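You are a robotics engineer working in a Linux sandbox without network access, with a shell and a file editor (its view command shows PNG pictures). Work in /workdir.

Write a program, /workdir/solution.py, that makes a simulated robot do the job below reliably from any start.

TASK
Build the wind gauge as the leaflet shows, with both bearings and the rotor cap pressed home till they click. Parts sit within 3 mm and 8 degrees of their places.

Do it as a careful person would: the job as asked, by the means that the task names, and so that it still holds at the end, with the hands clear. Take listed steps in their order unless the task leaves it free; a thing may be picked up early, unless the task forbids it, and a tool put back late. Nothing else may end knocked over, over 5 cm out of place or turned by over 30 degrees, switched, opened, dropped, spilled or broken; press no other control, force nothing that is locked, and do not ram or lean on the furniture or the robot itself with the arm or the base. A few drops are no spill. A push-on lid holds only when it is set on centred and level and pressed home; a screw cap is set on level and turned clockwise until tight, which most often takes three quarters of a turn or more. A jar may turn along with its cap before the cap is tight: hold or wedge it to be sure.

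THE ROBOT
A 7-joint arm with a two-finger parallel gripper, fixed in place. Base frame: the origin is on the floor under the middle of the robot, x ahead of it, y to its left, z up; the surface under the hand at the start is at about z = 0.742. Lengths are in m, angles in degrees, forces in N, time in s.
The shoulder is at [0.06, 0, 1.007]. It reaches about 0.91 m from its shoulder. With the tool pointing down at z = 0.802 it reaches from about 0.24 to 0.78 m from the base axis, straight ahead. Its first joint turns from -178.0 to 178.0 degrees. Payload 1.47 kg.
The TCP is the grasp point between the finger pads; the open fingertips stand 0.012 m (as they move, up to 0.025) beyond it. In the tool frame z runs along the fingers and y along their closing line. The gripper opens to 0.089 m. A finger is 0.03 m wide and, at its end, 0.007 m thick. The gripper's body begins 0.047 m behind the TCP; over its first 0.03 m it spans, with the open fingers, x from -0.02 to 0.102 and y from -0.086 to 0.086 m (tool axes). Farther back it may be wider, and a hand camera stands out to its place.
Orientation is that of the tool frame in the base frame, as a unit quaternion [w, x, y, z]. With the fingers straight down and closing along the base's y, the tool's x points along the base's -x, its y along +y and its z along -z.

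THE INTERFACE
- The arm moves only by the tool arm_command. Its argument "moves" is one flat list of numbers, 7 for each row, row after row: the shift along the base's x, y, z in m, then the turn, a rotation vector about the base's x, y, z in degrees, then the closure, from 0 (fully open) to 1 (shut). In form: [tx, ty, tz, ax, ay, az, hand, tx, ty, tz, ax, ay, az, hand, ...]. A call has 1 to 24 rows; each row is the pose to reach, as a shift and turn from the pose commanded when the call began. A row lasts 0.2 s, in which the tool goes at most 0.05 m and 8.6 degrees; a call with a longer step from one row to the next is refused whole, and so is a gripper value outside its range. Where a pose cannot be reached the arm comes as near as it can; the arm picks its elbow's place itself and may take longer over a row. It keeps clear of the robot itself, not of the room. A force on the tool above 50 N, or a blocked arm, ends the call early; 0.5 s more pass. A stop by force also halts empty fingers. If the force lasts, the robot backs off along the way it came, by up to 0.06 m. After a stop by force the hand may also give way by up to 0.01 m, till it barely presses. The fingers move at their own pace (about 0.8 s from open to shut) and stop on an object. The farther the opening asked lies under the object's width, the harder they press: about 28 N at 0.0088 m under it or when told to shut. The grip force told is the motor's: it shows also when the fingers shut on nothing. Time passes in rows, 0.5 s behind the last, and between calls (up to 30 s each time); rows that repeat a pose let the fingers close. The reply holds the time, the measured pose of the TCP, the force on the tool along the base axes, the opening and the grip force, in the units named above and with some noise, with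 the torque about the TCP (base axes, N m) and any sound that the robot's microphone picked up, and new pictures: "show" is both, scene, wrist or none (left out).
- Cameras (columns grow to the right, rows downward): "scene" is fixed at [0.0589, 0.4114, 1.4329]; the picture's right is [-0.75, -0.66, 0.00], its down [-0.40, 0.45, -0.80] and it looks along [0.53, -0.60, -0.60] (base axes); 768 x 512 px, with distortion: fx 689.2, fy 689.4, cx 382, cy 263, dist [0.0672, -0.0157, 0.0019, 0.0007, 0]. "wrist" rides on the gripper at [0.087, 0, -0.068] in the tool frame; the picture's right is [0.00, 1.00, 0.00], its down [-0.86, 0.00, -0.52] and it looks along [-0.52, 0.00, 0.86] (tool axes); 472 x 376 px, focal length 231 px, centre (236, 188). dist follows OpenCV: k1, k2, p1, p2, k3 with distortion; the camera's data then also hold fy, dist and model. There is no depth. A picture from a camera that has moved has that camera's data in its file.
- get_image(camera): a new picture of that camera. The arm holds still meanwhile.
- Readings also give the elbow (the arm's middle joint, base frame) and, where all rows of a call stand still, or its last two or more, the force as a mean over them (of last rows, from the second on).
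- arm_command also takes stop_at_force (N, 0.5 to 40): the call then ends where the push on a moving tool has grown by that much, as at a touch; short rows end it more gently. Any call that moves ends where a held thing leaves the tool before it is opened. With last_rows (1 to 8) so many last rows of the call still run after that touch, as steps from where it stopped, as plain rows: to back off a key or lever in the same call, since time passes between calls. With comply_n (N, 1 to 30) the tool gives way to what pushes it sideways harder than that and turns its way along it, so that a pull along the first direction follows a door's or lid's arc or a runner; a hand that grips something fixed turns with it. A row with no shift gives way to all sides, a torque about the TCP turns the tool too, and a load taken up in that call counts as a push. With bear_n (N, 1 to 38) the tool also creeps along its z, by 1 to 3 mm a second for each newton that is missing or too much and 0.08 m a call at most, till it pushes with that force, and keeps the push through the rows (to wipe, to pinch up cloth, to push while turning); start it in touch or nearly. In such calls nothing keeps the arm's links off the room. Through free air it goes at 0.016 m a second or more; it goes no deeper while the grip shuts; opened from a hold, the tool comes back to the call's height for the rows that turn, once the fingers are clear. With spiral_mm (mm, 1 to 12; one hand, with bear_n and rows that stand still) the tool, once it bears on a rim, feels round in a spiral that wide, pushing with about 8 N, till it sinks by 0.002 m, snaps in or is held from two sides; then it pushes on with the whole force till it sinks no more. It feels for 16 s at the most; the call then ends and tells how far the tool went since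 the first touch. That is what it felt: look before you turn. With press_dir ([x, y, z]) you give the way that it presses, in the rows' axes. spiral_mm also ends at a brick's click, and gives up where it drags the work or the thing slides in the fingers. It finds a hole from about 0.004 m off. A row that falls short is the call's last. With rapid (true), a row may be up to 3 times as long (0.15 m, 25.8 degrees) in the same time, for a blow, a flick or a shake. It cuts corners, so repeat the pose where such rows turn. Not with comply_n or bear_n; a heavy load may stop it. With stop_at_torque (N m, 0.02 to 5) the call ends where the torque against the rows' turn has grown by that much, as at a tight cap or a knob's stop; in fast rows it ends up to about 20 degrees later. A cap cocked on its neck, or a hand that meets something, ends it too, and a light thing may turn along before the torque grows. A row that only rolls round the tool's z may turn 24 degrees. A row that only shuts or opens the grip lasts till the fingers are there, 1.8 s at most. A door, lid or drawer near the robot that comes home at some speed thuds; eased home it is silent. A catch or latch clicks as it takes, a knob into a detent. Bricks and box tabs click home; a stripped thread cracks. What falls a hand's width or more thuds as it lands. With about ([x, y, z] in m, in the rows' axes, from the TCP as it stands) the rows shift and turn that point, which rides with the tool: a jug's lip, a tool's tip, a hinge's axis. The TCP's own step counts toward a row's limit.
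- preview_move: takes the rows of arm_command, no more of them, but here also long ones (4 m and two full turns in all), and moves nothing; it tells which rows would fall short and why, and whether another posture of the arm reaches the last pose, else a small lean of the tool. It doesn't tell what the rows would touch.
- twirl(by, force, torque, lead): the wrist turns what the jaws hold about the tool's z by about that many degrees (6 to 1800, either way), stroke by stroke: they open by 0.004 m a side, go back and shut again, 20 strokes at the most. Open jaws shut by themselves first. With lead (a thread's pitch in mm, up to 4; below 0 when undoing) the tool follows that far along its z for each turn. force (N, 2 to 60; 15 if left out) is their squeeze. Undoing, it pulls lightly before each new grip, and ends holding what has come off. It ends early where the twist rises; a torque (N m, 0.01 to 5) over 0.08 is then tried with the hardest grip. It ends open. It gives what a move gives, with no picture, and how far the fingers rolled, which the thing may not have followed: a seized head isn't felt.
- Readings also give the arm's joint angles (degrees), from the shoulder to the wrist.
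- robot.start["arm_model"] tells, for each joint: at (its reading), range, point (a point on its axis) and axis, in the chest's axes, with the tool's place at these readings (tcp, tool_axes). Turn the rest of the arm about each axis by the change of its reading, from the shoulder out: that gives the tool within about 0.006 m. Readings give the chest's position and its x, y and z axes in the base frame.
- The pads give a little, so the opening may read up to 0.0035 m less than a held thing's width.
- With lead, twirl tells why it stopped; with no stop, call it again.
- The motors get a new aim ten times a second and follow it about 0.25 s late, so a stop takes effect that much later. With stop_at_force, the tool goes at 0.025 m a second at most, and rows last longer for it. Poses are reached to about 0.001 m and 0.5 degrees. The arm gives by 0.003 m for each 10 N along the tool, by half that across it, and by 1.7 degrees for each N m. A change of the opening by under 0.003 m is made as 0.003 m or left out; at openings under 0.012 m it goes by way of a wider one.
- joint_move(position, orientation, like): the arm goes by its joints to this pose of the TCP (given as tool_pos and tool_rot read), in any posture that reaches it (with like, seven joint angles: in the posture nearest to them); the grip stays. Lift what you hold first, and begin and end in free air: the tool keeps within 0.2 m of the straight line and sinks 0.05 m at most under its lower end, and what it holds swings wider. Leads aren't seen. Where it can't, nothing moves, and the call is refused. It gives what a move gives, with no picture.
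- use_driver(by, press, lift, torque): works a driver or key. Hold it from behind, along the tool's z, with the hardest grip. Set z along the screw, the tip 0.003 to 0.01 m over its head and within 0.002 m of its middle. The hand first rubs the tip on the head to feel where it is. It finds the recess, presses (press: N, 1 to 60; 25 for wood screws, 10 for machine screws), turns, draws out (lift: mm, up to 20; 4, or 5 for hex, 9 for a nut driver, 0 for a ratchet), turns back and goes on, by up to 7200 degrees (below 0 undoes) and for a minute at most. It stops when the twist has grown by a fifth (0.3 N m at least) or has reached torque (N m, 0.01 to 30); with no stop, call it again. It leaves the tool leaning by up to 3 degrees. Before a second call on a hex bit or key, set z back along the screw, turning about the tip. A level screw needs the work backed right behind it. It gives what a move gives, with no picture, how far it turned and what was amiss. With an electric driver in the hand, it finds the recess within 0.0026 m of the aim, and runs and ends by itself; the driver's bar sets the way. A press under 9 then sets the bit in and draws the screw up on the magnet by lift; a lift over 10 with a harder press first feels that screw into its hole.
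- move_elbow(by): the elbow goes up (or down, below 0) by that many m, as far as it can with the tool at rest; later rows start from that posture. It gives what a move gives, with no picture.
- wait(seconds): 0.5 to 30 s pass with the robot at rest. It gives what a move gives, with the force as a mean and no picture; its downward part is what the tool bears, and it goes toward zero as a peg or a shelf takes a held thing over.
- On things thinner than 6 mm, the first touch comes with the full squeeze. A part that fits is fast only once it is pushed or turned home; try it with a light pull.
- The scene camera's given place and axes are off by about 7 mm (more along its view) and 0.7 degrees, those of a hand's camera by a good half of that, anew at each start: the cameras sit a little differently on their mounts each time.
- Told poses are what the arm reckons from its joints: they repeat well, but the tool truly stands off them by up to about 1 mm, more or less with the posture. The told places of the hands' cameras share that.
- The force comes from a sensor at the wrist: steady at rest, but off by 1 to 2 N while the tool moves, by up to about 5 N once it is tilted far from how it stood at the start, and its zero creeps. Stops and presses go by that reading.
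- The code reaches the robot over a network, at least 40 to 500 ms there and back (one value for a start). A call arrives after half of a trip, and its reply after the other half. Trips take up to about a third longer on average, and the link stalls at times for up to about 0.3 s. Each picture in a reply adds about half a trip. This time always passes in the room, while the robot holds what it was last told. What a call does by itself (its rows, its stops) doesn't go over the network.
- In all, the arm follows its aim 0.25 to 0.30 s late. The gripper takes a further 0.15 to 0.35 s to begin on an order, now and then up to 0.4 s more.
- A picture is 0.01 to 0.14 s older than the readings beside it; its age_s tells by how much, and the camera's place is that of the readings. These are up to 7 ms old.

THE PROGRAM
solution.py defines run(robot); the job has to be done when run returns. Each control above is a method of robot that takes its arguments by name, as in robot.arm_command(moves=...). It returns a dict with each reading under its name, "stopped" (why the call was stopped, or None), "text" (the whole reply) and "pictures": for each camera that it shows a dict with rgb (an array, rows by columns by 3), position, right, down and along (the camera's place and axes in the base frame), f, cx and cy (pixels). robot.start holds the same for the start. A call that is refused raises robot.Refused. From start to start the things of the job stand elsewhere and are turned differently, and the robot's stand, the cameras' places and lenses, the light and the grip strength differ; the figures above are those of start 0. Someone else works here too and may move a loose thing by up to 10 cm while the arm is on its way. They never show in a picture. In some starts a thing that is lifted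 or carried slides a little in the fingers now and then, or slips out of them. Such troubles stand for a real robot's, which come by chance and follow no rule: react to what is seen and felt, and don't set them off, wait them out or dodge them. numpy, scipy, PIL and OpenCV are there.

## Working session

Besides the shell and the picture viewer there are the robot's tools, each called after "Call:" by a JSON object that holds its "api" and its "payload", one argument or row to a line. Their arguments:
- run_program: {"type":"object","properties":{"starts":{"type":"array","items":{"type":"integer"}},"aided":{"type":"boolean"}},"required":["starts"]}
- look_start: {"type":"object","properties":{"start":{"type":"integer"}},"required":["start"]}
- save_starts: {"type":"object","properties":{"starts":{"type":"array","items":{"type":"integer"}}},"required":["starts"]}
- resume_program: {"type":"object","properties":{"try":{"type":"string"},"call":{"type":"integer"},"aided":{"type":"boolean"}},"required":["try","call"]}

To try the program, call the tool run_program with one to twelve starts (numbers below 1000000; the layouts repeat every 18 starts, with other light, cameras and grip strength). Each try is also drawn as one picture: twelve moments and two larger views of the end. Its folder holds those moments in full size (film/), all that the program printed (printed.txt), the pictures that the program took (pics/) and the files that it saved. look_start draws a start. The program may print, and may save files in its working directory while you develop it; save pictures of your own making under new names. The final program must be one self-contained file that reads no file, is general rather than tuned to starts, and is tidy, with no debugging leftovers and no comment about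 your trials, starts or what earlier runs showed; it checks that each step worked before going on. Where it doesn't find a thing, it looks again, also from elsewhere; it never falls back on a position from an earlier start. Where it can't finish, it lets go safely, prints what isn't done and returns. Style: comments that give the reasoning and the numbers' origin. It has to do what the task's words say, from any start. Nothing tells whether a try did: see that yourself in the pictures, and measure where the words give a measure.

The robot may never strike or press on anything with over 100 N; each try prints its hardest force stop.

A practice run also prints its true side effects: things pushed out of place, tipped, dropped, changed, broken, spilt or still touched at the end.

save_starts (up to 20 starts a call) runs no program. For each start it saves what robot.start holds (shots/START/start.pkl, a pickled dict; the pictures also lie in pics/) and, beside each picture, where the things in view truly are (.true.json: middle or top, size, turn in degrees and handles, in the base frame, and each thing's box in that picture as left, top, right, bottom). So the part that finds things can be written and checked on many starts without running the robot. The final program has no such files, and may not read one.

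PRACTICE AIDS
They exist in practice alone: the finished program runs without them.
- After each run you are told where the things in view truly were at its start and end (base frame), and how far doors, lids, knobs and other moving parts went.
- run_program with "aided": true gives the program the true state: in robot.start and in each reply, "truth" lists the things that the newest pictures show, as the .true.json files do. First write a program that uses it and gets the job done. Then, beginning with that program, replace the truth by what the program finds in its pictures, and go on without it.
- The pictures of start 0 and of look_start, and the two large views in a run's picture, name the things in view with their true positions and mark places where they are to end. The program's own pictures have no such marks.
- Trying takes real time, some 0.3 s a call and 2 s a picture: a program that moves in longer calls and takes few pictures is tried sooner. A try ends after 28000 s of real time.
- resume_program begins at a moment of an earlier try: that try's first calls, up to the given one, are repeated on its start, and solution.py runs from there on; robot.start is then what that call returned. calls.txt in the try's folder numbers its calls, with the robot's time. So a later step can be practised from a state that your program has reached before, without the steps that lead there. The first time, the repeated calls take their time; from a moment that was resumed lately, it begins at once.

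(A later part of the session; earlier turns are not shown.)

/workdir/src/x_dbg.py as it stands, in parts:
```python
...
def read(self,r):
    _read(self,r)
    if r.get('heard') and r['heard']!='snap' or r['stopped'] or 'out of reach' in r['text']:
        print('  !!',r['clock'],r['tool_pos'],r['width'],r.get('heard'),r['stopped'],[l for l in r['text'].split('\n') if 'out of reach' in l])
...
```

```bash
cd /workdir && sed -n 630,1150p solution.py
```

```text
def tool_pose(position, side, lean=0.0):
    """Fingers down with the camera toward the azimuth side; lean swings the fingertips that way."""
    return shift(*position) @ turn(z=side) @ turn(y=-lean) @ turn(x=180)


def bearing_of(position):
    return np.degrees(np.arctan2(position[1] - SHOULDER[1], position[0] - SHOULDER[0]))


def stretch(tool):
    """The distance from shoulder to wrist that a tool pose needs; the arm model allows 0.648 m.

    The wrist lies 0.247 m behind the TCP and 0.076 m off the tool's axis, on whichever side is nearest.
    """
    axis = tool[:3, 2]
    reach = tool[:3, 3] - 0.247 * axis - SHOULDER
    return np.hypot(reach @ axis, np.linalg.norm(reach - axis * (reach @ axis)) - 0.076)


def split_pose(tool):
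    """Position, lean (a rotation vector) and roll, for moves that never cross the last joint's stop.

    That stop is met with the camera turned toward the shoulder, so the roll is counted from the far side.
    """
    axis = np.cross(-UP, tool[:3, 2])
    lean = unit(axis) * np.degrees(np.arctan2(np.linalg.norm(axis), -tool[2, 2]))
    outward = bearing_of(tool[:3, 3])
    side = outward + wrap(yaw_of(turn(*-lean) @ tool @ turn(x=180)) - outward)
    return np.r_[tool[:3, 3], lean[:2], side]


def join_pose(values):
    return shift(*values[:3]) @ turn(*values[3:5]) @ turn(z=values[5]) @ turn(x=180)


def lies_level(tool):
    return tilt_of(tool) < 100


class Arm:
    """Moves to absolute poses, and keeps track of the commanded pose that the rows count from."""

    def __init__(self, robot):
        self.robot = robot
        self.sounds = []
        self.holding = None    # the opening at which a part was gripped
        self.last_held = None  # where the hand was when it last had a part
        self.closure = 1 - min(robot.start['width'] / FULL_WIDTH, 1.0)
        self._read(robot.start)
        self.aim = self.tool.copy()
        self.lens = inv(self.tool) @ View(self.reply).camera

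    def _read(self, reply):
        w, x, y, z = reply['tool_rot']
        self.tool = shift(*reply['tool_pos'])
        self.tool[:3, :3] = Rotation.from_quat([x, y, z, w]).as_matrix()
        self.width = reply['width']
        self.force = np.array(reply.get('mean force', reply['ft_force']))
        self.reply = dict(reply, tool=self.tool)
        if reply.get('heard'):
            self.sounds.append(str(reply['heard']))

    def _call(self, control, **arguments):
        try:
            self._read(control(**arguments))
        except self.robot.Refused as refusal:
            raise Trouble(f'a move was refused ({refusal})') from refusal

    def send(self, poses, **options):
        """Run one row for each pose; True if a force or a lost part ended the call early."""
        rows = [[*(pose - self.aim)[:3, 3], *rotvec(pose @ inv(self.aim)), self.closure] for pose in poses]
        self._call(self.robot.arm_command, moves=[float(x) for row in rows for x in row], **options)
        stopped = bool(self.reply['stopped'])
        short = 'out of reach' in self.reply['text']
        self.aim = self.tool.copy() if stopped or short else poses[-1].copy()
        if self.holding is not None:
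            self.last_held = apply(self.tool, [0, 0, 0.02])
            if self.width < self.holding - min(3 * MM, self.holding / 2):
                self.holding = None
                raise Trouble('the part slipped out of the fingers')
        if stopped and 'blocked' in self.reply['stopped']:
            raise Trouble('the arm was blocked')
        if short and not stopped and np.linalg.norm((poses[-1] - self.tool)[:3, 3]) > 3 * MM:
            raise Trouble('a pose is out of reach')
        return stopped

    def move(self, goal, step=0.04, swing=8.0, **options):
        """Go straight to the goal in rows of at most step m and swing degrees; True if stopped on the way."""
        a, b = split_pose(self.aim), split_pose(goal)
        rows = int(max(np.linalg.norm((b - a)[:3]) / step, 1.05 * np.linalg.norm((b - a)[3:]) / swing)) + 1
        while True:
            poses = [join_pose(a + (b - a) * k / rows) for k in range(rows + 1)]
            if all(np.linalg.norm(rotvec(p @ inv(q))) < 8.5 for p, q in zip(poses, poses[1:])):
                break
            rows += 1
        return any(self.send(poses[k:k + 24], **options) for k in range(1, rows + 1, 24))

    def travel(self, goal, **options):
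        """A move through what should be free air."""
        if self.move(goal, **options):
            raise Trouble('a move was stopped: ' + self.reply['stopped'])

    def rest(self, rows=2, **options):
        self.send([self.aim] * rows, **options)

    def nudge(self, by):
        """A small shift that ends at rest, so that the force reading is a steady mean."""
        return self.send([shift(*by) @ self.aim] * 3)

    def trim(self, goal, tolerance=0.25 * MM, tries=5):
        """Bring the measured pose sideways onto the goal; the joints move in steps worth up to 0.8 mm."""
        for _ in range(tries):
            miss = (goal - self.tool)[:3, 3] * [1, 1, 0]
            if np.linalg.norm(miss) < tolerance:
                return
            self.send([shift(*0.7 * miss) @ self.aim])

    def grip(self, width):
        self.holding = None
        self.closure = float(np.clip(1 - width / FULL_WIDTH, 0, 1))
        self.rest(3)

    def look(self):
        self.rest(1, show='wrist')
        return View(self.reply)

    def twisted(self):
        """Whether the elbow has drifted far to one side or the forearm has rolled over; both lead to joint stops."""
        angles = self.reply['joint angles']
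        return abs(angles[2]) > 38 or abs(angles[4]) > 100

    def swing_to(self, goal):
        """Go by the joints to the goal, with the elbow up and the last joint in the middle of its range."""
        x, y, z, w = Rotation.from_matrix(goal[:3, :3]).as_quat()
        like = [float(bearing_of(goal[:3, 3])), 0, 0, 100, 0, 70, 0]
        self._call(self.robot.joint_move, position=goal[:3, 3].tolist(), orientation=[w, x, y, z], like=like)
        self.aim = self.tool.copy()


# ---------------------------------------------------------------- the job

MOST_STRETCH = 0.642  # leaves the elbow bent by about 16 degrees
SEEN = 0.5            # likeness from which a thing counts as found; real ones score 0.65 to 0.95
SHOWN = 0.4           # support from which a thing is where it is expected; chance edges give 0.3


class Kind:
    """What is known about one sort of thing; lengths are given in mm.

    spots: points that show its tone. period: the turn after which it looks the same again (0 if round).
    levels: heights over the table at which its origin may rest. width: between the fingers.
    pinch: where the fingertips end on it. travel: how far it goes into its seat.
    top: for what has to be pressed home, the height of the face to press on.
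    waist and rests: for a part that can be picked up again after a fall, the height of the middle of its
    rim or bar, and the tilts at which it can lie.
    """

    def __init__(self, name, shape, tone, spots, period, levels,
                 width=0, pinch=(0, 0, 0), travel=0, top=0, waist=0, rests=()):
        self.name, self.shape, self.tone, self.period, self.rests = name, shape, tone, period, rests
        self.spots, self.levels, self.pinch = np.array(spots) * MM, np.array(levels) * MM, np.array(pinch) * MM
        self.width, self.travel, self.top, self.waist = width * MM, travel * MM, top * MM, waist * MM

    def without_spin(self, doubt):
        """No picture tells a round thing's turn about its axis."""
        return (*doubt[:5], doubt[5] if self.period else 0)


WRIST = wrist_shape()
FLOORS = (4, 0, 13)  # a tray's floor, the table, the stand's plate
STAND = Kind('stand', stand_shape(), pale, [(x, 0, 62) for x in (0, -60, -30, 30, 60)], 180, [0])
BEARING = Kind('bearing', bearing_shape(), steel, [(0, 0, 14)], 0, FLOORS,
               width=30, pinch=(0, 0, 6), travel=4, top=14, waist=7, rests=(0, 90, 180))
HUB = Kind('hub', hub_shape(), black, [(0, 0, 0), (18, 0, -4), (-9, 16, -4), (-9, -16, -4)], 120, [52],
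           width=48, pinch=(0, 0, -19), travel=25, waist=-8, rests=(0, 55, 138))
SCOOP = Kind('scoop', scoop_shape(), black, [(45, 6, 5), (55, 12, 5), (66, 6, 5), (30, 0, 5), (0, 0, 5)], 360, [20],
             width=12, pinch=(17, 0, 2.5), travel=11.6)
CAP = Kind('cap', cap_shape(), orange, [(0, 0, 15)], 0, FLOORS,
           width=30, pinch=(0, 0, 3.5), travel=6.5, top=16, waist=7, rests=(0, 90, 180))
VANE = Kind('vane', vane_shape(), black, [(x, 0, 12) for x in (0, -40, -20, 20, 40, 60, 78)], 360, [35],
            width=24, pinch=(0, 0, 1.5), travel=25, waist=11.9, rests=(0, 90, 180, 270))
FIN = Kind('fin', fin_shape(), orange, [(14, 0, 25), (-10, 0, 7), (18, 0, 7), (18, 0, 48), (32, 0, 48)], 360, [16],
           width=3, pinch=(12, 0, 10), travel=9.5)


class Step:
    """One part's place: seat is its pose in its parent's frame once it is set in."""

    def __init__(self, name, kind, parent, seat):
        self.name, self.kind, self.parent, self.seat = name, kind, parent, seat


# The leaflet's steps 2 to 7. Bearings and cap stop 1 mm short of home until they are pressed.
STEPS = [Step('rotor bearing', BEARING, 'stand', shift(-0.110, 0, 0.088)),
         Step('vane bearing', BEARING, 'stand', shift(0.110, 0, 0.088)),
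         Step('hub', HUB, 'stand', shift(-0.110, 0, 0.1195)),
         Step('first scoop', SCOOP, 'hub', shift(0.0135)),
         Step('second scoop', SCOOP, 'hub', turn(z=-120) @ shift(0.0135)),
         Step('third scoop', SCOOP, 'hub', turn(z=120) @ shift(0.0135)),
         Step('cap', CAP, 'hub', shift(z=0.0115)),
         Step('vane', VANE, 'stand', shift(0.110, 0, 0.1030)),
         Step('fin', FIN, 'vane', shift(0.0623, 0, 0.0181))]
STEP_NAMED = {step.name: step for step in STEPS}

# Rounds of overview pictures, as (distance from the shoulder, azimuth) of the spot under the camera.
# They show 0.4 m to either side, so the hand can stay over the middle of the bench and away from the walls.
SWEEPS = [[(0.60, 25), (0.60, -8), (0.60, -40)],
          [(0.44, -45), (0.44, -8), (0.44, 30)],
          [(0.68, 18), (0.68, -14), (0.68, -33)]]


def within_reach(tool, limit=0.63):
    """The pose, drawn in toward the shoulder as far as the arm's length demands."""
    inward = unit((SHOULDER - tool[:3, 3]) * [1, 1, 0])
    for _ in range(200):
        if stretch(tool) <= limit:
            break
        tool = shift(*2 * MM * inward) @ tool
    return tool


def at_height(tool, z):
    return shift(z=z - tool[2, 3]) @ tool


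def ahead_of(tool):
    """The level direction from the fingers toward the camera."""
    return unit(tool[:3, 0] * [1, 1, 0])


def level(pose):
    return upright(pose[:3, 3], yaw_of(pose))


def lowest(shape, pose):
    return apply(pose, shape.corners())[:, 2].min()


def apart(a, b):
    """The distance between places as seen from above."""
    return np.linalg.norm((a - b)[..., :2], axis=-1)


def around(place, radius):
    return lambda places: apart(places, place) < radius


def pad_places(slant, *stances):
    """Places of the fingertips against a round part's middle that hold it well and stay 1.5 mm off the ground.

    The pads touch its rim along a line 12 mm long that slants against the fingers. Each stance is a lean
    and the height of the part's middle. Yields how many mm of that line a place misses, and the place.
    """
    line = np.arange(-5.5, 6)[:, None] * [np.sin(np.radians(slant)), -np.cos(np.radians(slant))]
    leans, heights = np.radians([lean for lean, _ in stances]), np.array([height for _, height in stances]) / MM
    for across in (-10, -5, 0, 5, 10):
        room = np.min((heights - 1.5 + across * np.sin(leans) - 15 * np.abs(np.sin(leans))) / np.cos(leans))
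        for deep in {min(room, 1), min(room, 6)}:
            missed = np.sum((np.abs(line[:, 0] - across) > 12.5) | (line[:, 1] > deep - 1))
            if missed <= 7:
                yield missed, shift(across * MM, 0, deep * MM)


def ways_to_lay(kind, pose):
    """Ways to take a round part at that pose and lay it down at the origin: upright, on its side or upside down.

    The fingers close level and across the part's axis, so a change of their lean tips the part. Between
    -30 and 60 degrees of lean the hand clears the table, which allows a quarter turn in one go.
    Yields how poor the hold is, the width gripped, and the tool's pose for taking and for laying down.
    """
    centre, tilt = apply(pose, kind.waist * UP), tilt_of(pose)
    above = centre[2] - lowest(kind.shape, pose)
    heights = {rest: -lowest(kind.shape, turn(y=rest) @ shift(z=-kind.waist)) for rest in kind.rests}
    toward, leans = np.degrees(np.arctan2(pose[1, 2], pose[0, 2])), range(-30, 71, 10)
    if abs(wrap(tilt, 90)) < 8:
        tilt = 90 * round(tilt / 90)
    lies = [(toward, tilt), (toward + 180, -tilt)] if tilt % 180 else product(range(0, 360, 10), {tilt, -tilt})
    # The hub's rim stands so high that it can also be taken askew, which brings more of the table into reach.
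    skews = (0, -20, 20, -40, 40) if kind is HUB and tilt % 180 else (0,)
    for (side, tipped), lean, rest, skew in product(lies, leans, heights, skews):
        new_lean = lean + tipped - np.copysign(rest, tipped)
        least, most = (0, 40) if kind is HUB and rest == 0 else (-30, 60)
        if least <= new_lean <= most:
            askew = shift(*centre) @ turn(*skew * pose[:3, 2]) @ tool_pose([0, 0, 0], side, lean)
            room = above - abs(askew[2, 1]) * (kind.width / 2 + 0.013)
            for missed, tips in pad_places(lean + tipped, (lean, room), (new_lean, heights[rest])):
                hold = tips @ shift(z=-finger_tip(kind.width))
                yield (missed + abs(tips[0, 3]) / (8 * MM) + abs(skew) / 10, kind.width,
                       askew @ hold, tool_pose(heights[rest] * UP, 180, new_lean) @ hold)
    if tilt == 90 and kind.top:  # it may have rolled against something, which leaves only its faces free
        for side, lean, across in product((toward + 90, toward - 90), leans, (-5, 0, 5)):
            hold = shift(across * MM, 0, -finger_tip(kind.top))
            if across * lean >= 0 or abs(lean) < 40:
                yield (abs(across) / 8, kind.top,
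                       tool_pose(centre, side, lean) @ hold, tool_pose(heights[90] * UP, 90) @ hold)


def ways_to_lay_vane(pose):
    """As ways_to_lay. From its back the vane is turned on its side by the shaft, and otherwise brought upright.

    For that the pads fit on its bar behind the nose or on the tail, best with the camera on the shaft's side.
    """
    shaft, bar = 0.0094, 0.013  # the bar is 12 mm square, and 14 mm high at the tail
    if tilt_of(pose) > 135:
        tips = shift(z=-finger_tip(shaft))
        for way in (-1, 1):  # the pads' corners stay 3 mm off the boss at first and off the table at last
            hold = shift(0, 0.004 * way, -0.0105) @ turn(x=30 * way) @ turn(z=90 * way) @ tips
            yield 0, shaft, pose @ hold, tool_pose(0.016 * UP, 180, 60) @ tips
    else:
        roll = 180 if tilt_of(pose) < 45 else np.copysign(90, pose[2, 1])
        for along, side, lean in product((-0.034, 0.060), (0, 180), (0, -12, 12, -24, 24)):
            tips = shift(along, 0, VANE.waist) @ turn(x=roll) @ shift(z=(4.5 - abs(lean) / 6) * MM)
            hold = tips @ turn(z=side) @ turn(y=lean) @ shift(z=-finger_tip(bar))
            # The last joint's stop lets a level hand have its camera only on the right. Held the other way
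            # round, the vane is just carried into the open and laid on the rim of its boss again.
            laid = np.eye(4) if hold[2, 1] < 0.5 else shift(z=VANE.width / 2) @ turn(x=roll)
            yield abs(along) / 0.01 + 10 * (inv(hold)[0, 3] < 0), bar, pose @ hold, laid @ hold


class Bench:
    """What is known of the table and of the gauge on it, and how to get about and look there."""

    def __init__(self, robot):
        self.arm = Arm(robot)
        self.mount = np.eye(4)  # the hand camera's true pose in the frame of its told one
        self.table = 0.742      # the task's figure, until the stand has been measured
        self.built = {}         # the stand and the parts on it, by name
        self.held = None        # the part that was gripped last
        self.overviews = []

    # ---- getting about

    def gauge_points(self):
        return np.vstack([apply(body.pose, np.vstack([body.shape.points, body.shape.corners()]))
                          for body in self.built.values()])

    def gauge_top(self):
        return self.gauge_points()[:, 2].max() if self.built else self.table

    def safe_height(self):
        """The TCP's height for crossing the bench. A part is carried low, 25 mm over the gauge."""
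        if self.arm.holding is None:
            return max(self.gauge_top(), self.table + 0.14) + 0.05
        return self.gauge_top() + 0.025 + self.arm.aim[2, 3] - lowest(self.held.shape, self.arm.aim @ self.held.pose)

    def clearance(self, shape, pose):
        """How far a shape at that pose stays from the gauge."""
        corners = apply(pose, shape.corners())
        return min(shape.distance(apply(inv(pose), self.gauge_points())),
                   *(body.shape.distance(apply(inv(body.pose), corners)) for body in self.built.values()))

    def on_bench(self, places):
        """Which places lie in the working area: a tray's width and a bit to either side of the stand."""
        x, y, _ = apply(inv(self.built['stand'].pose), places).T
        return (np.abs(x) < 0.52) & (np.abs(y + 0.1) < 0.35) & (apart(places, SHOULDER) < 0.92)

    def free_spot(self):
        """A pose on the bare table in front of the stand, clear of the rotor by half the hand's width."""
        return self.built['stand'].pose @ shift(y=-0.18)

    def rise(self, height):
        if self.arm.aim[2, 3] < height - 5 * MM:
            self.arm.travel(within_reach(at_height(self.arm.aim, height), MOST_STRETCH))

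    def tip_hand(self, goal, height):
        """Change between a hanging and a level hand, over the free spot and by way of pointing to the left.

        That puts the wrist joint 76 mm above the level hand. Tipped straight ahead, it would hang down to the table.
        """
        arm, place = self.arm, shift(*self.free_spot()[:2, 3], height)
        hanging = tool_pose([0, 0, 0], split_pose(goal if lies_level(goal) else arm.aim)[5])
        left = turn(*70 * unit((place[:3, 3] - SHOULDER) * [1, 1, 0])) @ hanging
        way = (hanging, left, shift(*-goal[:3, 3]) @ goal) if lies_level(goal) else (left, hanging)
        self.rise(height)
        for attitude in way:
            arm.travel(place @ attitude)
        if arm.reply['joint angles'][5] < 10:
            raise Trouble('the wrist has bent the wrong way')

    def go_over(self, goal):
        """Rise, cross at a safe height and come down to the goal."""
        arm, height = self.arm, self.safe_height()
        swing = np.linalg.norm(rotvec(goal @ inv(arm.aim)))
        if apart(goal[:3, 3], arm.aim[:3, 3]) > 0.05 or swing > 20:
            self.rise(height)
            if lies_level(goal) != lies_level(arm.aim):
                self.tip_hand(goal, height + 0.08)
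            if arm.twisted() and not lies_level(goal):
                self.rise(height + 0.08)
                with suppress(Trouble):  # if that is refused, the straight way is still open
                    arm.swing_to(within_reach(at_height(goal, height + 0.08)))
            if goal[2, 3] < height - 5 * MM:
                arm.travel(within_reach(at_height(goal, height), MOST_STRETCH))
        arm.travel(goal)

    def viewpoint(self, target, distance, side=0.0, lean=31.0):
        """A pose that aims the camera at the target; side counts from the direction away from the robot.

        The camera is tipped by 31 degrees on the hand, so with that lean it looks straight down.
        """
        tool = tool_pose([0, 0, 0], bearing_of(target) + side, lean)
        return within_reach(shift(*(target - apply(tool @ self.arm.lens, [0, 0, distance]))) @ tool)

    def look_at(self, target, distance, side=0.0, lean=31.0):
        self.go_over(self.viewpoint(target, distance, side, lean))
        return self.arm.look()

    def look_twice(self, place):
        """Two views from either side of a place, so that heights show and nothing is seen only edge-on."""
        frame = upright([*place[:2], self.table], bearing_of(place))
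        height = max(self.safe_height() - self.table, 0.19) + 0.10
        return [self.look_at(apply(frame, [-0.09, y, 0]), height, lean=14) for y in (0.08, -0.08)]

    def look_closely(self, place):
        return [self.look_at(place, 0.19, side, lean) for side, lean in ((-60, 20), (0, 5))]

    def look_round(self, place):
        """Slanting views from four sides, so that some see past the gauge; the TCP stays 4 cm above that."""
        distance = (self.gauge_top() + 0.04 - self.arm.lens[2, 3] - place[2]) / self.arm.lens[2, 2]
        return [self.look_at(place, max(distance, 0.18), side, 0) for side in (-130, -45, 45, 130)]

    def spot_on_table(self, distance, azimuth):
        return apply(upright([*SHOULDER[:2], self.table], azimuth), [distance, 0, 0])

    def survey(self, sweep):
        self.overviews = [self.look_at(self.spot_on_table(*spot), 0.42, lean=28) for spot in sweep]
        return self.overviews

    # ---- the stand

    def find_stand(self):
        self.arm.grip(FULL_WIDTH)
        self.arm.swing_to(self.viewpoint(self.spot_on_table(*SWEEPS[0][0]), 0.42, lean=28))
        for sweep in SWEEPS:
            self.survey(sweep)
            found = []
            for view in self.overviews:  # one by one, since they do not agree before the camera is calibrated
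                for pose in search(STAND, [shift(z=self.table)], view, self.mount, around(SHOULDER, 0.9), 3, 6):
                    stand = Body(STAND.shape, pose)
                    fit([(stand, (8, 8, 15, 0, 0, 4))], [view], self.mount, reaches=(6, 5, 4, 3, 3, 2, 2))
                    shown = len(visible_edges(stand, view, self.mount)[0]) / len(STAND.shape.points)
                    found.append((support(stand, [view], self.mount) * min(shown / 0.4, 1), stand))
            for score, stand in sorted(found, key=lambda pair: -pair[0])[:1]:
                # The SPEED end is the left one for someone who faces the leaflet from the robot's side.
                if wrap(yaw_of(stand.pose) - bearing_of(stand.pose[:3, 3])) > 0:
                    stand.pose = stand.pose @ turn(z=180)
                if score > SEEN and self.calibrate(stand.pose):
                    return
        raise Trouble('the stand was not found')

    def calibrate(self, rough):
        """Views of the stand from all round give its pose and the camera's true place on the hand."""
        spots = [(0, 0.25, 0, 25), (-0.08, 0.18, 80, 0), (-0.08, 0.19, 150, -20), (0.08, 0.18, 0, 0),
                 (0.08, 0.18, -80, 10), (0.06, 0.19, -150, -15), (0, 0.24, -70, 45)]
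        taken = [(abs(side), self.look_at(apply(rough, [x, 0, 0.092]), distance, side, lean))
                 for x, distance, side, lean in spots]
        views = [view for _, view in sorted(taken, key=lambda pair: pair[0])]
        for guess in ((0, 0), (0.009, 0), (-0.009, 0), (0, 0.009), (0, -0.009)):
            stand, mount = Body(STAND.shape, rough), shift(*guess)
            free = [(stand, (10, 10, 10, 0, 0, 5))]
            fit(free, views[:1], mount, reaches=(12, 8, 6, 4, 3))
            for count in range(2, len(views) + 1):  # like views first: they disagree least while the mount is off
                mount = fit(free, views[:count], mount, reaches=(12, 8, 5, 3), mount_doubt=(3, 3, 3, 0.15, 0.15, 0.15))
            mount = fit(free, views, mount, mount_doubt=(5, 5, 5, 0.6, 0.6, 0.6))
            scores = [support(stand, [view], mount) for view in views]
            if min(scores) > max(SHOWN, 0.55 * max(scores)):
                self.mount, self.table, self.built['stand'] = mount, stand.pose[2, 3], stand
                return True
        return False

    def family(self, name):
        """A built thing and all that sits on it."""
        children = [step.name for step in STEPS if step.parent == name and step.name in self.built]
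        return [self.built[name], *(body for child in children for body in self.family(child))]

    def note_pose(self, name, pose):
        change = pose @ inv(self.built[name].pose)
        for body in self.family(name):
            body.pose = change @ body.pose

    def refit(self, name, doubt, views, extra=()):
        """Measure a built thing anew; returns how well it shows in the last view that has enough of it in sight."""
        body = Body(self.built[name].shape, self.built[name].pose)
        scene = [*extra, *(other for other in self.built.values() if other is not self.built[name])]
        telling = [view for view in views if len(visible_edges(body, view, self.mount, scene)[0]) > 100]
        fit([(body, doubt)], views, self.mount, scene)
        score = support(body, telling[-1:] or views, self.mount, scene)
        if score > SHOWN and telling:
            self.note_pose(name, body.pose)
        return score

    def refit_gauge(self, views, name, extra=()):
        """Measure the stand and then the named thing on it; False if that is not where it was."""
        score = self.refit('stand', (3, 3, 0.3, 0, 0, 2), views, extra)
        if name != 'stand':
            score = self.refit(name, (1.5, 1.5, 0.3, 2, 2, 5), views, extra)
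        return score > SHOWN

    def find_gauge_again(self):
        """The stand is loose and may have been moved, and rotor and vane may have spun on it."""
        before = self.built['stand'].pose
        views = self.look_twice(before[:3, 3])
        found = locate(STAND, [shift(z=self.table)], views, self.mount, around(before[:3, 3], 0.2))
        if not found or found[0][0] < SHOWN:
            raise Trouble('the stand is no longer to be seen')
        pose = level(found[0][1].pose)
        self.note_pose('stand', pose @ turn(z=180 * (abs(yaw_of(pose @ inv(before))) > 90)))
        for name in {'hub', 'vane'} & set(self.built):
            self.respin(name, views)

    def respin(self, name, views):
        """Find the turn of the hub or the vane in its bearing; what sits on it shows that best."""
        pose, period = self.built[name].pose, STEP_NAMED[name].kind.period
        whole = Body(Shape(), pose)
        for body in self.family(name):
            whole.shape.include(body.shape, inv(pose) @ body.pose)
        starts = [pose @ turn(z=spin) for spin in np.arange(-period / 2, period / 2, 3)]
        fit_best(whole, starts, (1.5, 1.5, 0.3, 2, 2, 5), views, self.mount, ())
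        self.note_pose(name, whole.pose)
```

```bash
cd /workdir && sed -n 1150,1450p solution.py
```

```text
        self.note_pose(name, whole.pose)


class Builder(Bench):
    def __init__(self, robot):
        super().__init__(robot)
        self.places = {}        # for each kind, where loose ones were seen
        self.taken_from = None  # the held part's pose before it was lifted
        self.gripped = None     # its pose in the fingers at that time
        self.done = []

    # ---- taking a part

    def locate(self, kind, views, wanted):
        leans = (0, -8, 8) if kind is FIN else (0,)  # the fin has that much play in its holder
        rests = [shift(z=self.table + height) @ turn(x=lean) for height in kind.levels for lean in leans]
        return locate(kind, rests, views, self.mount, wanted, self.built.values())

    def find(self, kind):
        """A loose part of that kind and the views that show it: first where one was seen, then all over."""
        for sweep in (None, *SWEEPS):
            if sweep:
                self.survey(sweep)
            if sweep or kind not in self.places:
                found = self.locate(kind, self.overviews, self.on_bench)[:4]
                # Of like parts the farthest comes first: it needs a lean that only the first seats allow.
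                order = [(score < 0.8 * found[0][0], -np.hypot(*body.middle()[:2]), tuple(body.middle()))
                         for score, body in found if score > 0.35]
                self.places[kind] = [np.array(place) for _, _, place in sorted(order)]
            while self.places[kind]:
                place = self.places[kind].pop(0)
                views = self.look_twice(place)
                found = self.locate(kind, views, around(place, 0.16))
                parts = [body for score, body in found if score > max(SEEN, 0.7 * found[0][0])]
                if parts:
                    parts.sort(key=lambda body: -np.hypot(*body.middle()[:2]))
                    self.places[kind][:0] = [body.middle() for body in parts]
                    return min(parts, key=lambda body: apart(body.middle(), place)), views
        raise (Trouble if kind.rests else Hopeless)(f'no upright {kind.name} was found')

    def seated(self, step, held):
        """The tool's pose with the part, held as given, in its seat; and the way out of the seat."""
        seat = self.built[step.parent].pose @ step.seat
        spare = bearing_of(seat[:3, 3]) - split_pose(seat @ inv(held))[5]  # the turn that would face the camera outward
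        if step.kind.period:
            spare -= wrap(spare, step.kind.period)
        return seat @ turn(z=spare) @ inv(held), seat[:3, 2]

    def plan_grasp(self, step, part, views):
        """The tool's pose in the part's frame: as upright as the arm's reach allows, here and at the seat."""
        kind = step.kind
        if kind is SCOOP:
            choices = [(abs(lean), 180, lean) for lean in range(-39, 40, 3)]
        elif kind is FIN:
            choices = [(abs(lean + 6), 180, lean) for lean in range(-24, 13, 3)]
            choices += [(20 + abs(lean), 0, lean) for lean in range(-12, 40, 3)]
        elif kind is VANE:
            choices = [(lean + side ** 2 / 4, side, lean) for lean in range(0, 52, 3) for side in (0, 6, 12, 22)]
        else:
            share, choices = clutter(part, views, self.mount), []
            for off in (0,) if kind is HUB else range(-90, 91, 15):
                side = bearing_of(part.pose[:3, 3]) + off - yaw_of(part.pose)
                cost = abs(off) / 10 + 600 * share(level(part.pose) @ upright(4 * MM * UP, side))
                choices += [(cost + abs(lean - 9 * (kind is HUB)), side, lean) for lean in range(0, 43, 3)]
        for _, side, lean in sorted(choices):
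            # A leaning pad's corner dips, and on the vane's boss that corner has to stay near the middle.
            dip = 0.013 * abs(np.sin(np.radians(lean)))
            pinch = kind.pinch + apply(turn(z=side), [dip * (kind is VANE), 0, dip])
            grasp = tool_pose(pinch, side, lean) @ shift(z=-finger_tip(kind.width))
            ends = level(part.pose) @ grasp, self.seated(step, inv(grasp))[0]
            if any(stretch(shift(z=z) @ tool) > MOST_STRETCH for tool in ends for z in (0, 0.04)):
                continue
            if min(self.clearance(WRIST, tool) for tool in ends) > 13 * MM:
                return grasp
        raise Trouble(f'the {kind.name} is out of reach')

    def close_on(self, kind, pose, width):
        """Shut the fingers on a part at that pose, and check by their opening that they have it."""
        arm = self.arm
        arm.grip(0)
        if abs(arm.width - width + 0.5 * MM) > 2 * MM:
            arm.grip(max(arm.width + 4 * MM, width + 0.012))
            raise Trouble(f'the fingers did not close on the {kind.name}')
        arm.holding, self.taken_from = arm.width, pose
        held = inv(arm.tool) @ pose
        self.gripped = shift(y=-apply(held, kind.waist * UP)[1]) @ held  # the fingers centre it
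        self.held = Body(kind.shape, self.gripped, held=True)
        emptied = Body(kind.shape, pose).middle()
        self.places[kind] = [place for place in self.places[kind] if apart(place, emptied) > 0.03]

    def pick(self, step):
        """Find a part for this step and grip it."""
        arm, kind = self.arm, step.kind
        part, views = self.find(kind)
        grasp = self.plan_grasp(step, part, views)
        self.go_over(within_reach(shift(z=0.07) @ level(part.pose) @ grasp, MOST_STRETCH))
        arm.grip(kind.width + 0.018)
        doubt = np.r_[1.5, 1.5, 1.5, np.multiply((1, 1, 2), kind.period > 0)]
        if kind is FIN:  # from here on it is seen edge-on, which tells nothing of its place within its plane
            doubt *= (0, 1, 0, 1, 0, 1)
        sideways = doubt * (1, 1, 0.07, 1, 1, 1)  # only several views tell a height
        for heights in ((0.03, 0), (0,)):  # it may be moved until the last moment, so look before each move
            views.append(arm.look())
            fit([(part, sideways)], views[-1:], self.mount)
            if likeness(kind, part, views[-1:], self.mount) < 0.3:
                raise Trouble(f'the {kind.name} is not where it was')
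            fit([(part, doubt)], views, self.mount)
            fit([(part, sideways)], views[-1:], self.mount, reaches=(3, 2, 2, 1.5))
            for height in heights:
                arm.travel(shift(z=height) @ level(part.pose) @ grasp, stop_at_force=6)
        arm.trim(level(part.pose) @ grasp, 0.4 * MM, 3)
        if kind is VANE and grasp[0, 1] > np.sin(np.radians(15)):
            # So far askew the pads meet the bar and hold badly. Turn the vane in its holder and begin again.
            arm.grip(0)
            arm.travel(level(part.pose) @ turn(z=12) @ grasp, swing=2)
            self.let_go(kind)
            self.pick(step)
        else:
            self.close_on(kind, level(part.pose), kind.width)

    def track(self, kind, view):
        """Measure anew how the part sits in the fingers, in which it may have slid down by several mm.

        One camera tells a shift along its line of sight badly, so the place as seen from above is kept.
        The fin is seen edge-on, where a slide looks like a shift along it; its depth is felt when it goes in.
        """
        pitch = {FIN: 0.2, SCOOP: 0.4}.get(kind, 1.5)
        doubt = kind.without_spin((0.1, 0.5, 0.1 if kind is FIN else 2, 0.5, pitch, 4 if kind is HUB else 1))
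        down = (self.held.pose @ self.held.pivot())[:3, 2]
        starts = [shift(*slide * MM * down) @ self.held.pose @ turn(z=spin)
                  for slide in ((0,) if kind is FIN else (0, 2, 4, 6, 8, -2))
                  for spin in {HUB: (0, -6, 6), VANE: (0, -3, 3)}.get(kind, (0,))]
        fit_best(self.held, starts, doubt, [view], self.mount, self.built.values())
        risen = (inv(self.gripped) @ self.held.pose)[2, 3]  # nothing slides upward, but the grip was 1.5 mm in doubt
        self.held.pose = self.held.pose @ shift(z=min(1.5 * MM - risen, 0))

    # ---- setting it in

    def line_up(self, step):
        """Hover over the seat, measuring part and seat in the same pictures; False if the seat has gone."""
        views = []
        stops = [(0.03, 0), (0.022, 0)] if step.kind is FIN else [(0.02, 0), (0.006, 0)]  # the fin may hang 20 mm low
        if step.kind in (VANE, FIN):  # these hide what they go into, so the first look is from beside and behind it
            stops.insert(0, (stops[0][0], 0.04))
        for gap, aside in stops:
            goal, axis = self.seated(step, self.held.pose)
            away = -aside * (self.built['stand'].pose[:3, 1] + ahead_of(goal))
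            self.go_over(shift(*axis * (step.kind.travel + gap) + away) @ goal)
            views.append(self.arm.look())
            if not self.refit_gauge(views, step.parent, [self.held]):
                return False
            self.track(step.kind, views[-1])
        return True

    def insert(self, kind, goal, axis):
        """Feel the part into its seat; True if it went all the way."""
        arm = self.arm
        start = shift(*axis * (kind.travel + (20 if kind is FIN else 2) * MM)) @ goal
        arm.travel(start)
        arm.trim(start)
        arm.rest(4)
        free = arm.force
        if kind is FIN:
            start = shift(*axis * (kind.travel + 4 * MM)) @ goal
            if not arm.move(start, step=0.7 * MM, stop_at_force=2):
                arm.trim(start)
        stuck, deepest = 0, np.inf
        for _ in range(60):
            force = arm.force - free
            push = force @ axis
            side = force - push * axis
            miss = (arm.tool - goal)[:3, 3]
            left = miss @ axis
            if push > 3 and left < 1.5 * MM:
                return True
            stuck += push > 2.5
            if left < deepest - 0.3 * MM:
                stuck, deepest = 0, left
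            if stuck > 4 or left < -8 * MM:
                break
            give = unit(side) * min(0.35 * MM * max(np.linalg.norm(side) - 0.4, 0), 0.7 * MM)
            entered = kind.travel - left > 3 * MM
            down = np.clip(left, 1.2 * MM, 4 * MM) if entered and push < 1 else 1.2 * MM
            arm.nudge(give - axis * (down if push < 3 else 0))
        # A part that has slid in the fingers arrives early.
        if kind is FIN:
            return push > 2.5 and (left < 4 * MM or self.in_slot())
        return push > 2.5 and left < min(kind.travel / 2, 5 * MM)

    def in_slot(self):
        """Whether the held fin's tab is in the slot: eased up by half its length, it still cannot move lengthwise."""
        arm, seated = self.arm, self.arm.aim
        along = (seated @ self.held.pose)[:3, 0]
        arm.travel(shift(z=FIN.travel / 2) @ seated)
        arm.rest(3)
        free = arm.force
        for _ in range(7):  # slot and bearing leave about 2 mm of play
            arm.nudge(-0.7 * MM * along)
            if (arm.force - free) @ along > 1.3:
                arm.travel(seated, step=0.002)
                return True
        return False

    def place(self, step):
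        arm, kind = self.arm, step.kind
        arm.travel(shift(z=0.04) @ arm.aim, step=0.006)
        # The chamfers catch 1.2 mm. What the pictures leave most in doubt is the place along the line of sight.
        pecks = (0, 0), (0, 0), (0, 0), (-1.3, 0), (1.3, 0), (0, 1.3), (0, -1.3), (-2.6, 0), (2.6, 0)
        for count, (ahead, across) in enumerate(pecks):
            if count == 2:  # two misses: the seat may not be where it is thought to be
                self.find_gauge_again()
            if not self.line_up(step):
                self.find_gauge_again()
                continue
            goal, axis = self.seated(step, self.held.pose)
            offset = (ahead * ahead_of(goal) + across * np.cross(ahead_of(goal), UP)) * MM
            if self.insert(kind, shift(*offset) @ goal, axis):
                self.release(kind)
                return
        raise Trouble(f'the {step.name} does not go in')

    def release(self, kind):
        arm = self.arm
        arm.nudge(1.5 * MM * UP)  # takes off the push
        arm.grip(arm.width + 0.012)
        arm.travel(arm.aim @ shift(z=-0.06 if kind is FIN else -0.03), step=0.01)

    def set_down(self, kind, pose):
        goal = pose @ inv(self.held.pose)
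        self.go_over(shift(z=0.04) @ goal)
        self.insert(kind, goal, UP)
        self.release(kind)

    def let_go(self, kind):
        """Put a part that is still held back where it came from, and take the open hand up."""
        arm = self.arm
        try:
            if arm.holding is not None:
                self.set_down(kind, self.taken_from)
        except Trouble as trouble:
            print(f'Putting the {kind.name} back: {trouble}.')
        if arm.closure == 1:
            arm.grip(arm.width + 0.012)
        self.rise(self.safe_height())
        arm.grip(FULL_WIDTH)

    def sits(self, step, views):
        """Whether the views show the step's part in its seat; if so it is noted as built."""
        kind, seat = step.kind, self.built[step.parent].pose @ step.seat
        self.built.pop(step.name, None)
        part, doubt = Body(kind.shape, seat), kind.without_spin((2, 2, 1, 3, 3, 5))
        spins = range(-30, 31, 3) if kind in (HUB, VANE) else (0,)  # these turn freely in their bearings
        fit_best(part, [seat @ turn(z=spin) for spin in spins], doubt, views, self.mount, self.built.values())
        fit([(part, doubt)], views, self.mount, self.built.values())
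        off = inv(seat) @ part.pose
        score = likeness(kind, part, views, self.mount, self.built.values())
        if score > SHOWN and np.linalg.norm(off[:3, 3]) < 3 * MM and tilt_of(off) < (12 if kind is SCOOP else 8):
            self.built[step.name] = part
        return step.name in self.built

    def inspect(self, step):
        self.arm.grip(FULL_WIDTH)
        for _ in range(2):
            part = Body(step.kind.shape, self.built[step.parent].pose @ step.seat)
            views = self.look_closely(part.middle())
            if self.refit_gauge(views, step.parent, [part]):
                break
            self.find_gauge_again()
        return self.sits(step, views)

    def press(self, step):
        """Push a bearing or the cap home with the shut fingertips; True once it has clicked."""
        arm, part = self.arm, self.built[step.name]

        def over(gap):
            top = apply(part.pose, step.kind.top * UP)
            return tool_pose(top + (finger_tip(0) + gap) * UP, bearing_of(top))

        arm.grip(0)
        self.go_over(over(0.03))
        if not self.refit_gauge([arm.look()], 'stand'):
            self.find_gauge_again()
            self.go_over(over(0.03))
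        start = over(2 * MM)
        inward, across = unit((SHOULDER - start[:3, 3]) * [1, 1, 0]), self.built['stand'].pose[:3, 1]
        arm.travel(start, step=0.01)
        arm.rest(3)
        free = arm.force
        arm.nudge(-3 * MM * UP)
        for _ in range(12):
            force = arm.force - free
            if 'snap' in ' '.join(arm.sounds) or force[2] > 40 or np.linalg.norm((start - arm.tool)[:3, 3]) > 8 * MM:
                break
            # The loaded arm creeps outward, which is made up for. Along the gauge the fingers do not give way:
            # the housings overhang the plate, and their friction keeps the stand from tipping.
            arm.nudge(0.15 * MM * (force @ across) * across + (3 if force[2] < 30 else 1.5) * MM * (0.2 * inward - UP))
        arm.travel(start, step=0.005)
        arm.travel(shift(z=0.03) @ start)
        return 'snap' in ' '.join(arm.sounds)

    # ---- a part that has fallen
```

```bash
cd /workdir && sed -n 1450,1702p solution.py
```

```text
    # ---- a part that has fallen

    def locate_fallen(self, kind, views, wanted, hints=()):
        """As locate, but for a part that may lie at any tilt, and on the gauge as well as beside it."""
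        gauge = cKDTree(self.gauge_points())
        tilts = [turn(x=angle) for angle in (0, 25, 52, 90, 135, 155, 180) if angle <= 90 or kind is not BEARING]
        # Table or tray, the stand's plate, arm and housings, a bearing, the rotor.
        floors = self.table + MM * np.array([2, 13, 62, 90, 101, 125])
        if kind is VANE:  # too long to stay on the gauge; on its shaft or its back it tips toward either end
            tilts = [turn(x=roll) for roll in kind.rests] + [turn(y=pitch) for pitch in (-16, 16, 167, 193)]
            floors = floors[:1] + 3 * MM
        rests = [shift(z=floor - lowest(kind.shape, tilt)) @ tilt
                 for tilt in tilts for floor in floors[floors < self.gauge_top()]]

        def possible(places):
            borne = (places[:, 2] < self.table + 0.05) | (gauge.query(places, distance_upper_bound=0.03)[0] < 0.03)
            return wanted(places) & borne

        others = self.places[kind] + [body.middle() for body in self.built.values() if body.shape is kind.shape]
        found, doubt = [], (3, 3, 3, 8, 8, 8)
        for score, body in locate(kind, rests, views, self.mount, possible, self.built.values(), doubt, hints):
            shown = max(len(visible_edges(body, view, self.mount)[0]) for view in views) / len(kind.shape.points)
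            sunk = lowest(kind.shape, body.pose) < self.table - 0.015
            if shown > 0.35 and not sunk and all(np.linalg.norm(body.middle() - other) > 0.01 for other in others):
                if kind.tone is black:  # it may lie among dark things, so its tone counts for less than its edges
                    score = np.cbrt(score * support(body, views, self.mount, self.built.values()) ** 2)
                found.append((score, body))
        return sorted(found, key=lambda pair: -pair[0])

    def find_fallen(self, kind, place):
        """The part and views of it: first where it was last, then all over, then under the gauge's ends."""
        if np.linalg.norm(self.gauge_points() - place, axis=1).min() > 0.02:
            place = np.array([*place[:2], self.table])
        ends = [apply(self.built['stand'].pose, [x, 0, 0]) for x in (-0.09, 0.09)]
        searches = [(self.look_round, spot, around(spot, 0.2)) for spot in (place, *ends)]
        searches[1:1] = [(self.survey, sweep, self.on_bench) for sweep in SWEEPS]
        for look, where, wanted in searches:
            views = look(where)
            if where is place:
                self.refit_gauge(views, 'stand')
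            likely = [pair for pair in self.locate_fallen(kind, views, wanted) if pair[0] > SHOWN]
            for _, part in sorted(likely, key=lambda pair: apart(pair[1].middle(), place) - pair[0])[:3]:
                well_seen = where is place and np.linalg.norm(part.middle() - place) < 0.05
                close = views if well_seen else self.look_round(part.middle())
                hints = [part.pose @ shift(z=kind.waist) @ turn(x=roll) @ shift(z=-kind.waist)
                         for roll in (0, -20, 20, 90, 180, 270)]  # rolled over, a part looks much the same
                found = self.locate_fallen(kind, close, around(part.middle(), 0.04), hints)
                score, part = found[0] if found else (0, None)
                if score > (SHOWN if part and np.linalg.norm(part.middle() - place) < 0.01 else SEEN):
                    return part, close
        raise Hopeless(f'the {kind.name} was not found again')

    def on_free_spot(self, part):
        return apart(part.middle(), self.free_spot()[:3, 3]) < 0.05

    def plan_turn(self, kind, part, views, blocked):
        """The width and the tool's pose for taking a fallen part, and its pose once laid on the free spot."""
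        spot, floor = self.free_spot(), lowest(kind.shape, part.pose)
        share, choices = clutter(part, views, self.mount), []
        for poor, width, grasp, end in ways_to_lay_vane(part.pose) if kind is VANE else ways_to_lay(kind, part.pose):
            laid = spot @ end @ inv(grasp) @ part.pose
            side, lean = split_pose(grasp)[5], 180 - tilt_of(grasp)
            swing = side - bearing_of(grasp[:3, 3])
            if self.on_free_spot(part):
                cost = tilt_of(laid) + abs(swing - 90) / 10  # in the open; a sideways lean suits the wrist best
            else:
                x, y, _ = apply(grasp, finger_tip(width) * UP)
                crowded = share(upright([x, y, floor + 4 * MM], side), width)
                cost = tilt_of(laid) / 9 + lean / 2 + abs(swing) / 30 + 600 * crowded
            cost += 2 * poor + sum(50 * (grasp[:3, 1] @ pose[:3, 1]) ** 8 for pose in blocked)
            cost += sum(50 * np.exp(-np.linalg.norm(rotvec(grasp @ inv(pose))) / 20) for pose in blocked)
            if abs(swing) < 155 and (lean < 65 or abs(swing) > 45):  # a flat hand straight ahead hangs the wrist low
                choices.append((cost, width, grasp, laid))
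        hands = {width: hand_shape(width + 0.012) for width in {choice[1] for choice in choices}}
        for cost, width, grasp, laid in sorted(choices, key=lambda choice: choice[0]):
            way = [shift(z=up) @ grasp @ shift(z=-back)
                   for back, up in ((0, 0), (0.02, 0), (0.045, 0), (0.07, 0), (0.07, 0.03), (0.07, 0.06))]
            if (all(stretch(tool) < MOST_STRETCH for tool in way[:4])
                    and all(self.clearance(hands[width], tool) > 2 * MM for tool in way)
                    and all(self.clearance(WRIST, tool) > 6 * MM for tool in way)
                    and all(self.clearance(kind.shape, tool @ inv(grasp) @ part.pose) > 0 for tool in way[1:])):
                return width, grasp, laid
        raise Hopeless(f'the fingers cannot get at the {kind.name}')

    def take_fallen(self, kind, part, width, grasp):
        """Go in and out along the fingers, since the part may lie under the gauge."""
        arm, held, back = self.arm, inv(grasp) @ part.pose, grasp @ shift(z=-0.07)
        arm.grip(width + 0.012)
        self.go_over(within_reach(at_height(back, max(back[2, 3], self.safe_height())), MOST_STRETCH))
        arm.travel(back, stop_at_force=8)
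        try:
            arm.travel(grasp @ shift(z=-0.03), stop_at_force=6)
            fit([(part, (1, 1, 0.3, 0, 0, 0))], [arm.look()], self.mount, self.built.values(), reaches=(3, 2, 2, 1.5))
            arm.rest(3)
            grasp, free = part.pose @ inv(held), arm.force
            if arm.move(grasp, stop_at_force=4):  # a tray's rim leaves just enough of a flat part to hold
                if apply(inv(arm.tool) @ part.pose, kind.waist * UP)[2] > finger_tip(width) + 4.5 * MM:
                    raise Trouble('something is in the way of the fingers')
                arm.nudge(-1.5 * MM * grasp[:3, 2])
            self.close_on(kind, part.pose, width)
            arm.nudge(-0.01 * grasp[:3, 2])
            if (free - arm.force)[2] > 1.6:  # a part weighs under 0.5 N, a tray 2.5 N
                arm.nudge(0.01 * grasp[:3, 2])
                arm.grip(width + 0.012)
                raise Trouble('something else was caught in the fingers too')
        finally:
            arm.travel(back, step=0.008)

    def recover(self, kind, place, up):
        """Stand a fallen part upright on the free spot, turning it over as often as it takes.

        A bearing's faces look alike, so up tells which way its upper face is taken to point.
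        Hub and vane cannot stand on their shafts, so they stay in the hand.
        """
        blocked, before = [], place  # the grasps that failed where the part lay before
        for _ in range(14):
            part, views = self.find_fallen(kind, place)
            if kind is BEARING and part.pose[:3, 2] @ up < 0:
                part.pose = part.pose @ shift(z=kind.top) @ turn(x=180)
            if kind is HUB:
                spun = [part.pose @ turn(z=spin) for spin in range(0, kind.period, 6)]
                fit_best(part, spun, (1, 1, 1, 3, 3, 5), views, self.mount, self.built.values())
            in_holder = kind is VANE and tilt_of(part.pose) < 3
            if in_holder or (kind.top and tilt_of(part.pose) < 15 and self.on_free_spot(part)):
                self.places[kind].insert(0, part.middle())
                return
            if np.linalg.norm(part.middle() - before) > 0.01:
                blocked = []
            if len(blocked) == 8:
                break
            width, grasp, laid = self.plan_turn(kind, part, views, blocked)
            blocked.append(grasp)
            self.arm.last_held = before = part.middle()
            try:
                self.take_fallen(kind, part, width, grasp)
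                blocked, up = [], UP  # should it fall now, either face may end up on top
                if kind in (HUB, VANE) and tilt_of(laid) < 15:
                    return
                self.set_down(kind, laid)
                up = laid[:3, 2]
            except Trouble as trouble:
                print(f'Picking up the {kind.name}: {trouble}.')
            self.let_go(kind)
            place = self.arm.last_held
        raise Hopeless(f'the {kind.name} could not be stood upright')

    def place_sideways(self, step):
        """Set in a vane that was taken off its side, and so is held from above and below.

        The level hand has to come from the robot. Hence the vane goes in askew or reversed, and is then turned round.
        """
        x, y, _ = self.seated(step, self.held.pose)[0][:3, 2]
        # 22 degrees off the line from the shoulder keep the rolled-over forearm 30 degrees from its stop.
        heading = bearing_of(apply(self.built[step.parent].pose, step.seat[:3, 3])) + 22
        askew = Step(step.name, VANE, step.parent, step.seat @ turn(z=heading - np.degrees(np.arctan2(y, x))))
        self.place(askew)
        self.let_go(VANE)
        if self.inspect(askew):
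            self.true_up(step, step)

    # ---- the steps

    def do(self, step):
        """Set the step's part in, see that it sits, and press it home if it has to click."""
        arm, kind = self.arm, step.kind
        arm.sounds = []
        astray, up = None, UP  # astray: about where the part has come to lie, anyhow
        for attempt in range(8):
            try:
                if astray is not None:
                    self.recover(kind, astray, up)
                    astray = None
                if arm.holding is None:
                    arm.last_held = None
                    self.pick(step)
                if kind is VANE and abs(self.held.pose[1, 2]) > 0.7:
                    self.place_sideways(step)
                else:
                    self.place(step)
            except Trouble as trouble:
                print(f'{step.name}: {trouble}.')
                self.let_go(kind)
            if arm.last_held is None:
                if kind.rests and attempt > 0 and astray is None:
                    astray, self.places[kind] = [*self.places[kind], self.free_spot()[:3, 3]][0], []
            elif not self.inspect(step):
                if kind.rests:
                    astray, up = arm.last_held, UP
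                else:
                    self.places[kind].insert(0, arm.last_held)
            elif not kind.top or self.press(step) or self.press(step):
                arm.grip(FULL_WIDTH)
                return
            else:  # a bearing that lies upside down does not click
                print(f'{step.name}: no click, so it is taken out again.')
                arm.grip(FULL_WIDTH)
                astray, up = self.built.pop(step.name).middle(), -UP
        raise Hopeless(f'the {step.name} could not be set in')

    def true_up(self, step, handle):
        """Rotor and vane spin freely. Turn one by the handle step's part if it is not as the leaflet shows."""
        for _ in range(8):
            views = self.look_closely(self.family(step.name)[-1].middle())
            if not self.refit_gauge(views, 'stand'):
                self.find_gauge_again()
                continue
            self.respin(step.name, views)
            pose = self.built[step.name].pose
            # A reversed vane is turned clockwise, so that the camera passes on the side away from the robot.
            off = wrap(yaw_of(self.built['stand'].pose) - yaw_of(pose), step.kind.period)
            off -= 360 * (off > 130)
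            if abs(off) < 4.5:  # the task allows 8 degrees, and the parts on it have some play
                return views
            part = self.built[handle.name]
            tool = level(part.pose) @ self.plan_grasp(handle, part, views)
            self.arm.grip(handle.kind.width + 0.018)
            self.go_over(within_reach(shift(z=0.07) @ tool, MOST_STRETCH))
            self.arm.travel(tool, stop_at_force=6)
            self.arm.grip(0)
            axle, off = shift(*pose[:3, 3]), np.clip(off, -40, 40)
            self.arm.send([axle @ turn(z=angle) @ inv(axle) @ tool for angle in np.linspace(0, off, 12)])
            self.note_pose(step.name, pose @ turn(z=off))
            self.let_go(handle.kind)
        raise Trouble(f'the {step.name} could not be turned into line')

    def build(self):
        self.find_stand()
        for step in STEPS:
            self.do(step)
            self.done.append(step)
        for name, handle in (('hub', 'cap'), ('vane', 'vane')):
            views = self.true_up(STEP_NAMED[name], STEP_NAMED[handle])
            for step in STEPS:
                if step.parent == name and not self.sits(step, views) and not self.inspect(step):
                    self.done.remove(step)

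    def withdraw(self):
        """Leave the hand empty, open and well clear, over the bare table."""
        waiting = [step.kind for step in STEPS if step not in self.done]
        self.let_go(waiting[0] if waiting else FIN)
        if self.built:
            self.go_over(self.viewpoint(self.free_spot()[:3, 3], 0.44, lean=28))


def run(robot):
    builder = Builder(robot)
    for stage in (builder.build, builder.withdraw):
        try:
            stage()
        except (Trouble, Hopeless) as trouble:
            print(f'Stopped: {trouble}.')
    undone = [step.name for step in STEPS if step not in builder.done]
    print(f'Not done: {", ".join(undone)}.' if undone else 'All parts of the wind gauge are in place.')
```

```bash
cd /workdir && ls src && cat mk.py && grep -n -B3 '^# ------------' solution.py | cut -c1-100; tail -c 60 src/d*.py | od -c | tail -5
```

```text
a_geom.py
b_shapes.py
c_vision.py
d_find.py
e_arm.py
f_job.py
x_dbg.py
import re,sys,glob
mode=sys.argv[1]
s=''.join(open(f).read() for f in sorted(glob.glob('/workdir/src/[a-f]_*.py')))
if mode=='final':
    s='\n'.join(l for l in s.split('\n') if not l.endswith('# DBG'))
    s=re.sub(r'\n{4,}','\n\n\n',s).rstrip()+'\n'
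else:
    s+=open('/workdir/src/x_dbg.py').read()
    for extra in sys.argv[2:]: s+=open('/workdir/'+extra).read()
compile(s,'solution.py','exec')
open('/workdir/solution.py','w').write(s)
20-SHOULDER = np.array([0.06, 0.0, 1.007])
21-
22-
23:# ---------------------------------------------------------------- poses (4 x 4 matrices)
--
68-    return v / np.maximum(np.linalg.norm(v, axis=-1, keepdims=True), 1e-12)
69-
70-
71:# ---------------------------------------------------------------- edge models
--
256-    return Shape(1.0).prism(blade, [0, 3, 0]).box(-15.7, 15.7, 1.5, -9.5, 0)
257-
258-
259:# ---------------------------------------------------------------- measuring in pictures
--
426-    body.pose = trials[np.argmax(scores)].pose
427-
428-
429:# ---------------------------------------------------------------- finding things
--
616-        return np.mean([np.average(map_coordinates(edges, at.T[::-1], order=1), weights=weights)
617-                        for edges, at in zip(maps, pixels)])
618-    return share
619:# ---------------------------------------------------------------- moving the arm
--
768-        self.aim = self.tool.copy()
769-
770-
771:# ---------------------------------------------------------------- the job
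0000000                           f   o   r       e   d   g   e   s   ,
0000020       a   t       i   n       z   i   p   (   m   a   p   s   ,
0000040       p   i   x   e   l   s   )   ]   )  \n                   r
0000060   e   t   u   r   n       s   h   a   r   e  \n
0000074
```

```bash
cd /workdir && printf '\n\n' >> src/d_find.py && python3 mk.py final && cp solution.py final_v5.py && diff final_v4.py solution.py; python3 - <<'E'
import ast,re,collections
s=open('/workdir/solution.py').read()
t=ast.parse(s)
names=[n.name for n in ast.walk(t) if isinstance(n,(ast.FunctionDef,ast.ClassDef))]
names+=[x.id for n in t.body if isinstance(n,ast.Assign) for x in n.targets if isinstance(x,ast.Name)]
print('unused:',[n for n in set(names) if len(re.findall(r'\b'+n+r'\b',s))<2 and n not in('run',)])
print('file io:',re.findall(r'open\(|pickle|imwrite|truth|\.save',s))
E
python3 -m pyflakes solution.py 2>&1 | head
```

```text
618a619,620
> 
> 
unused: []
file io: []
python3.13: No module named pyflakes
```

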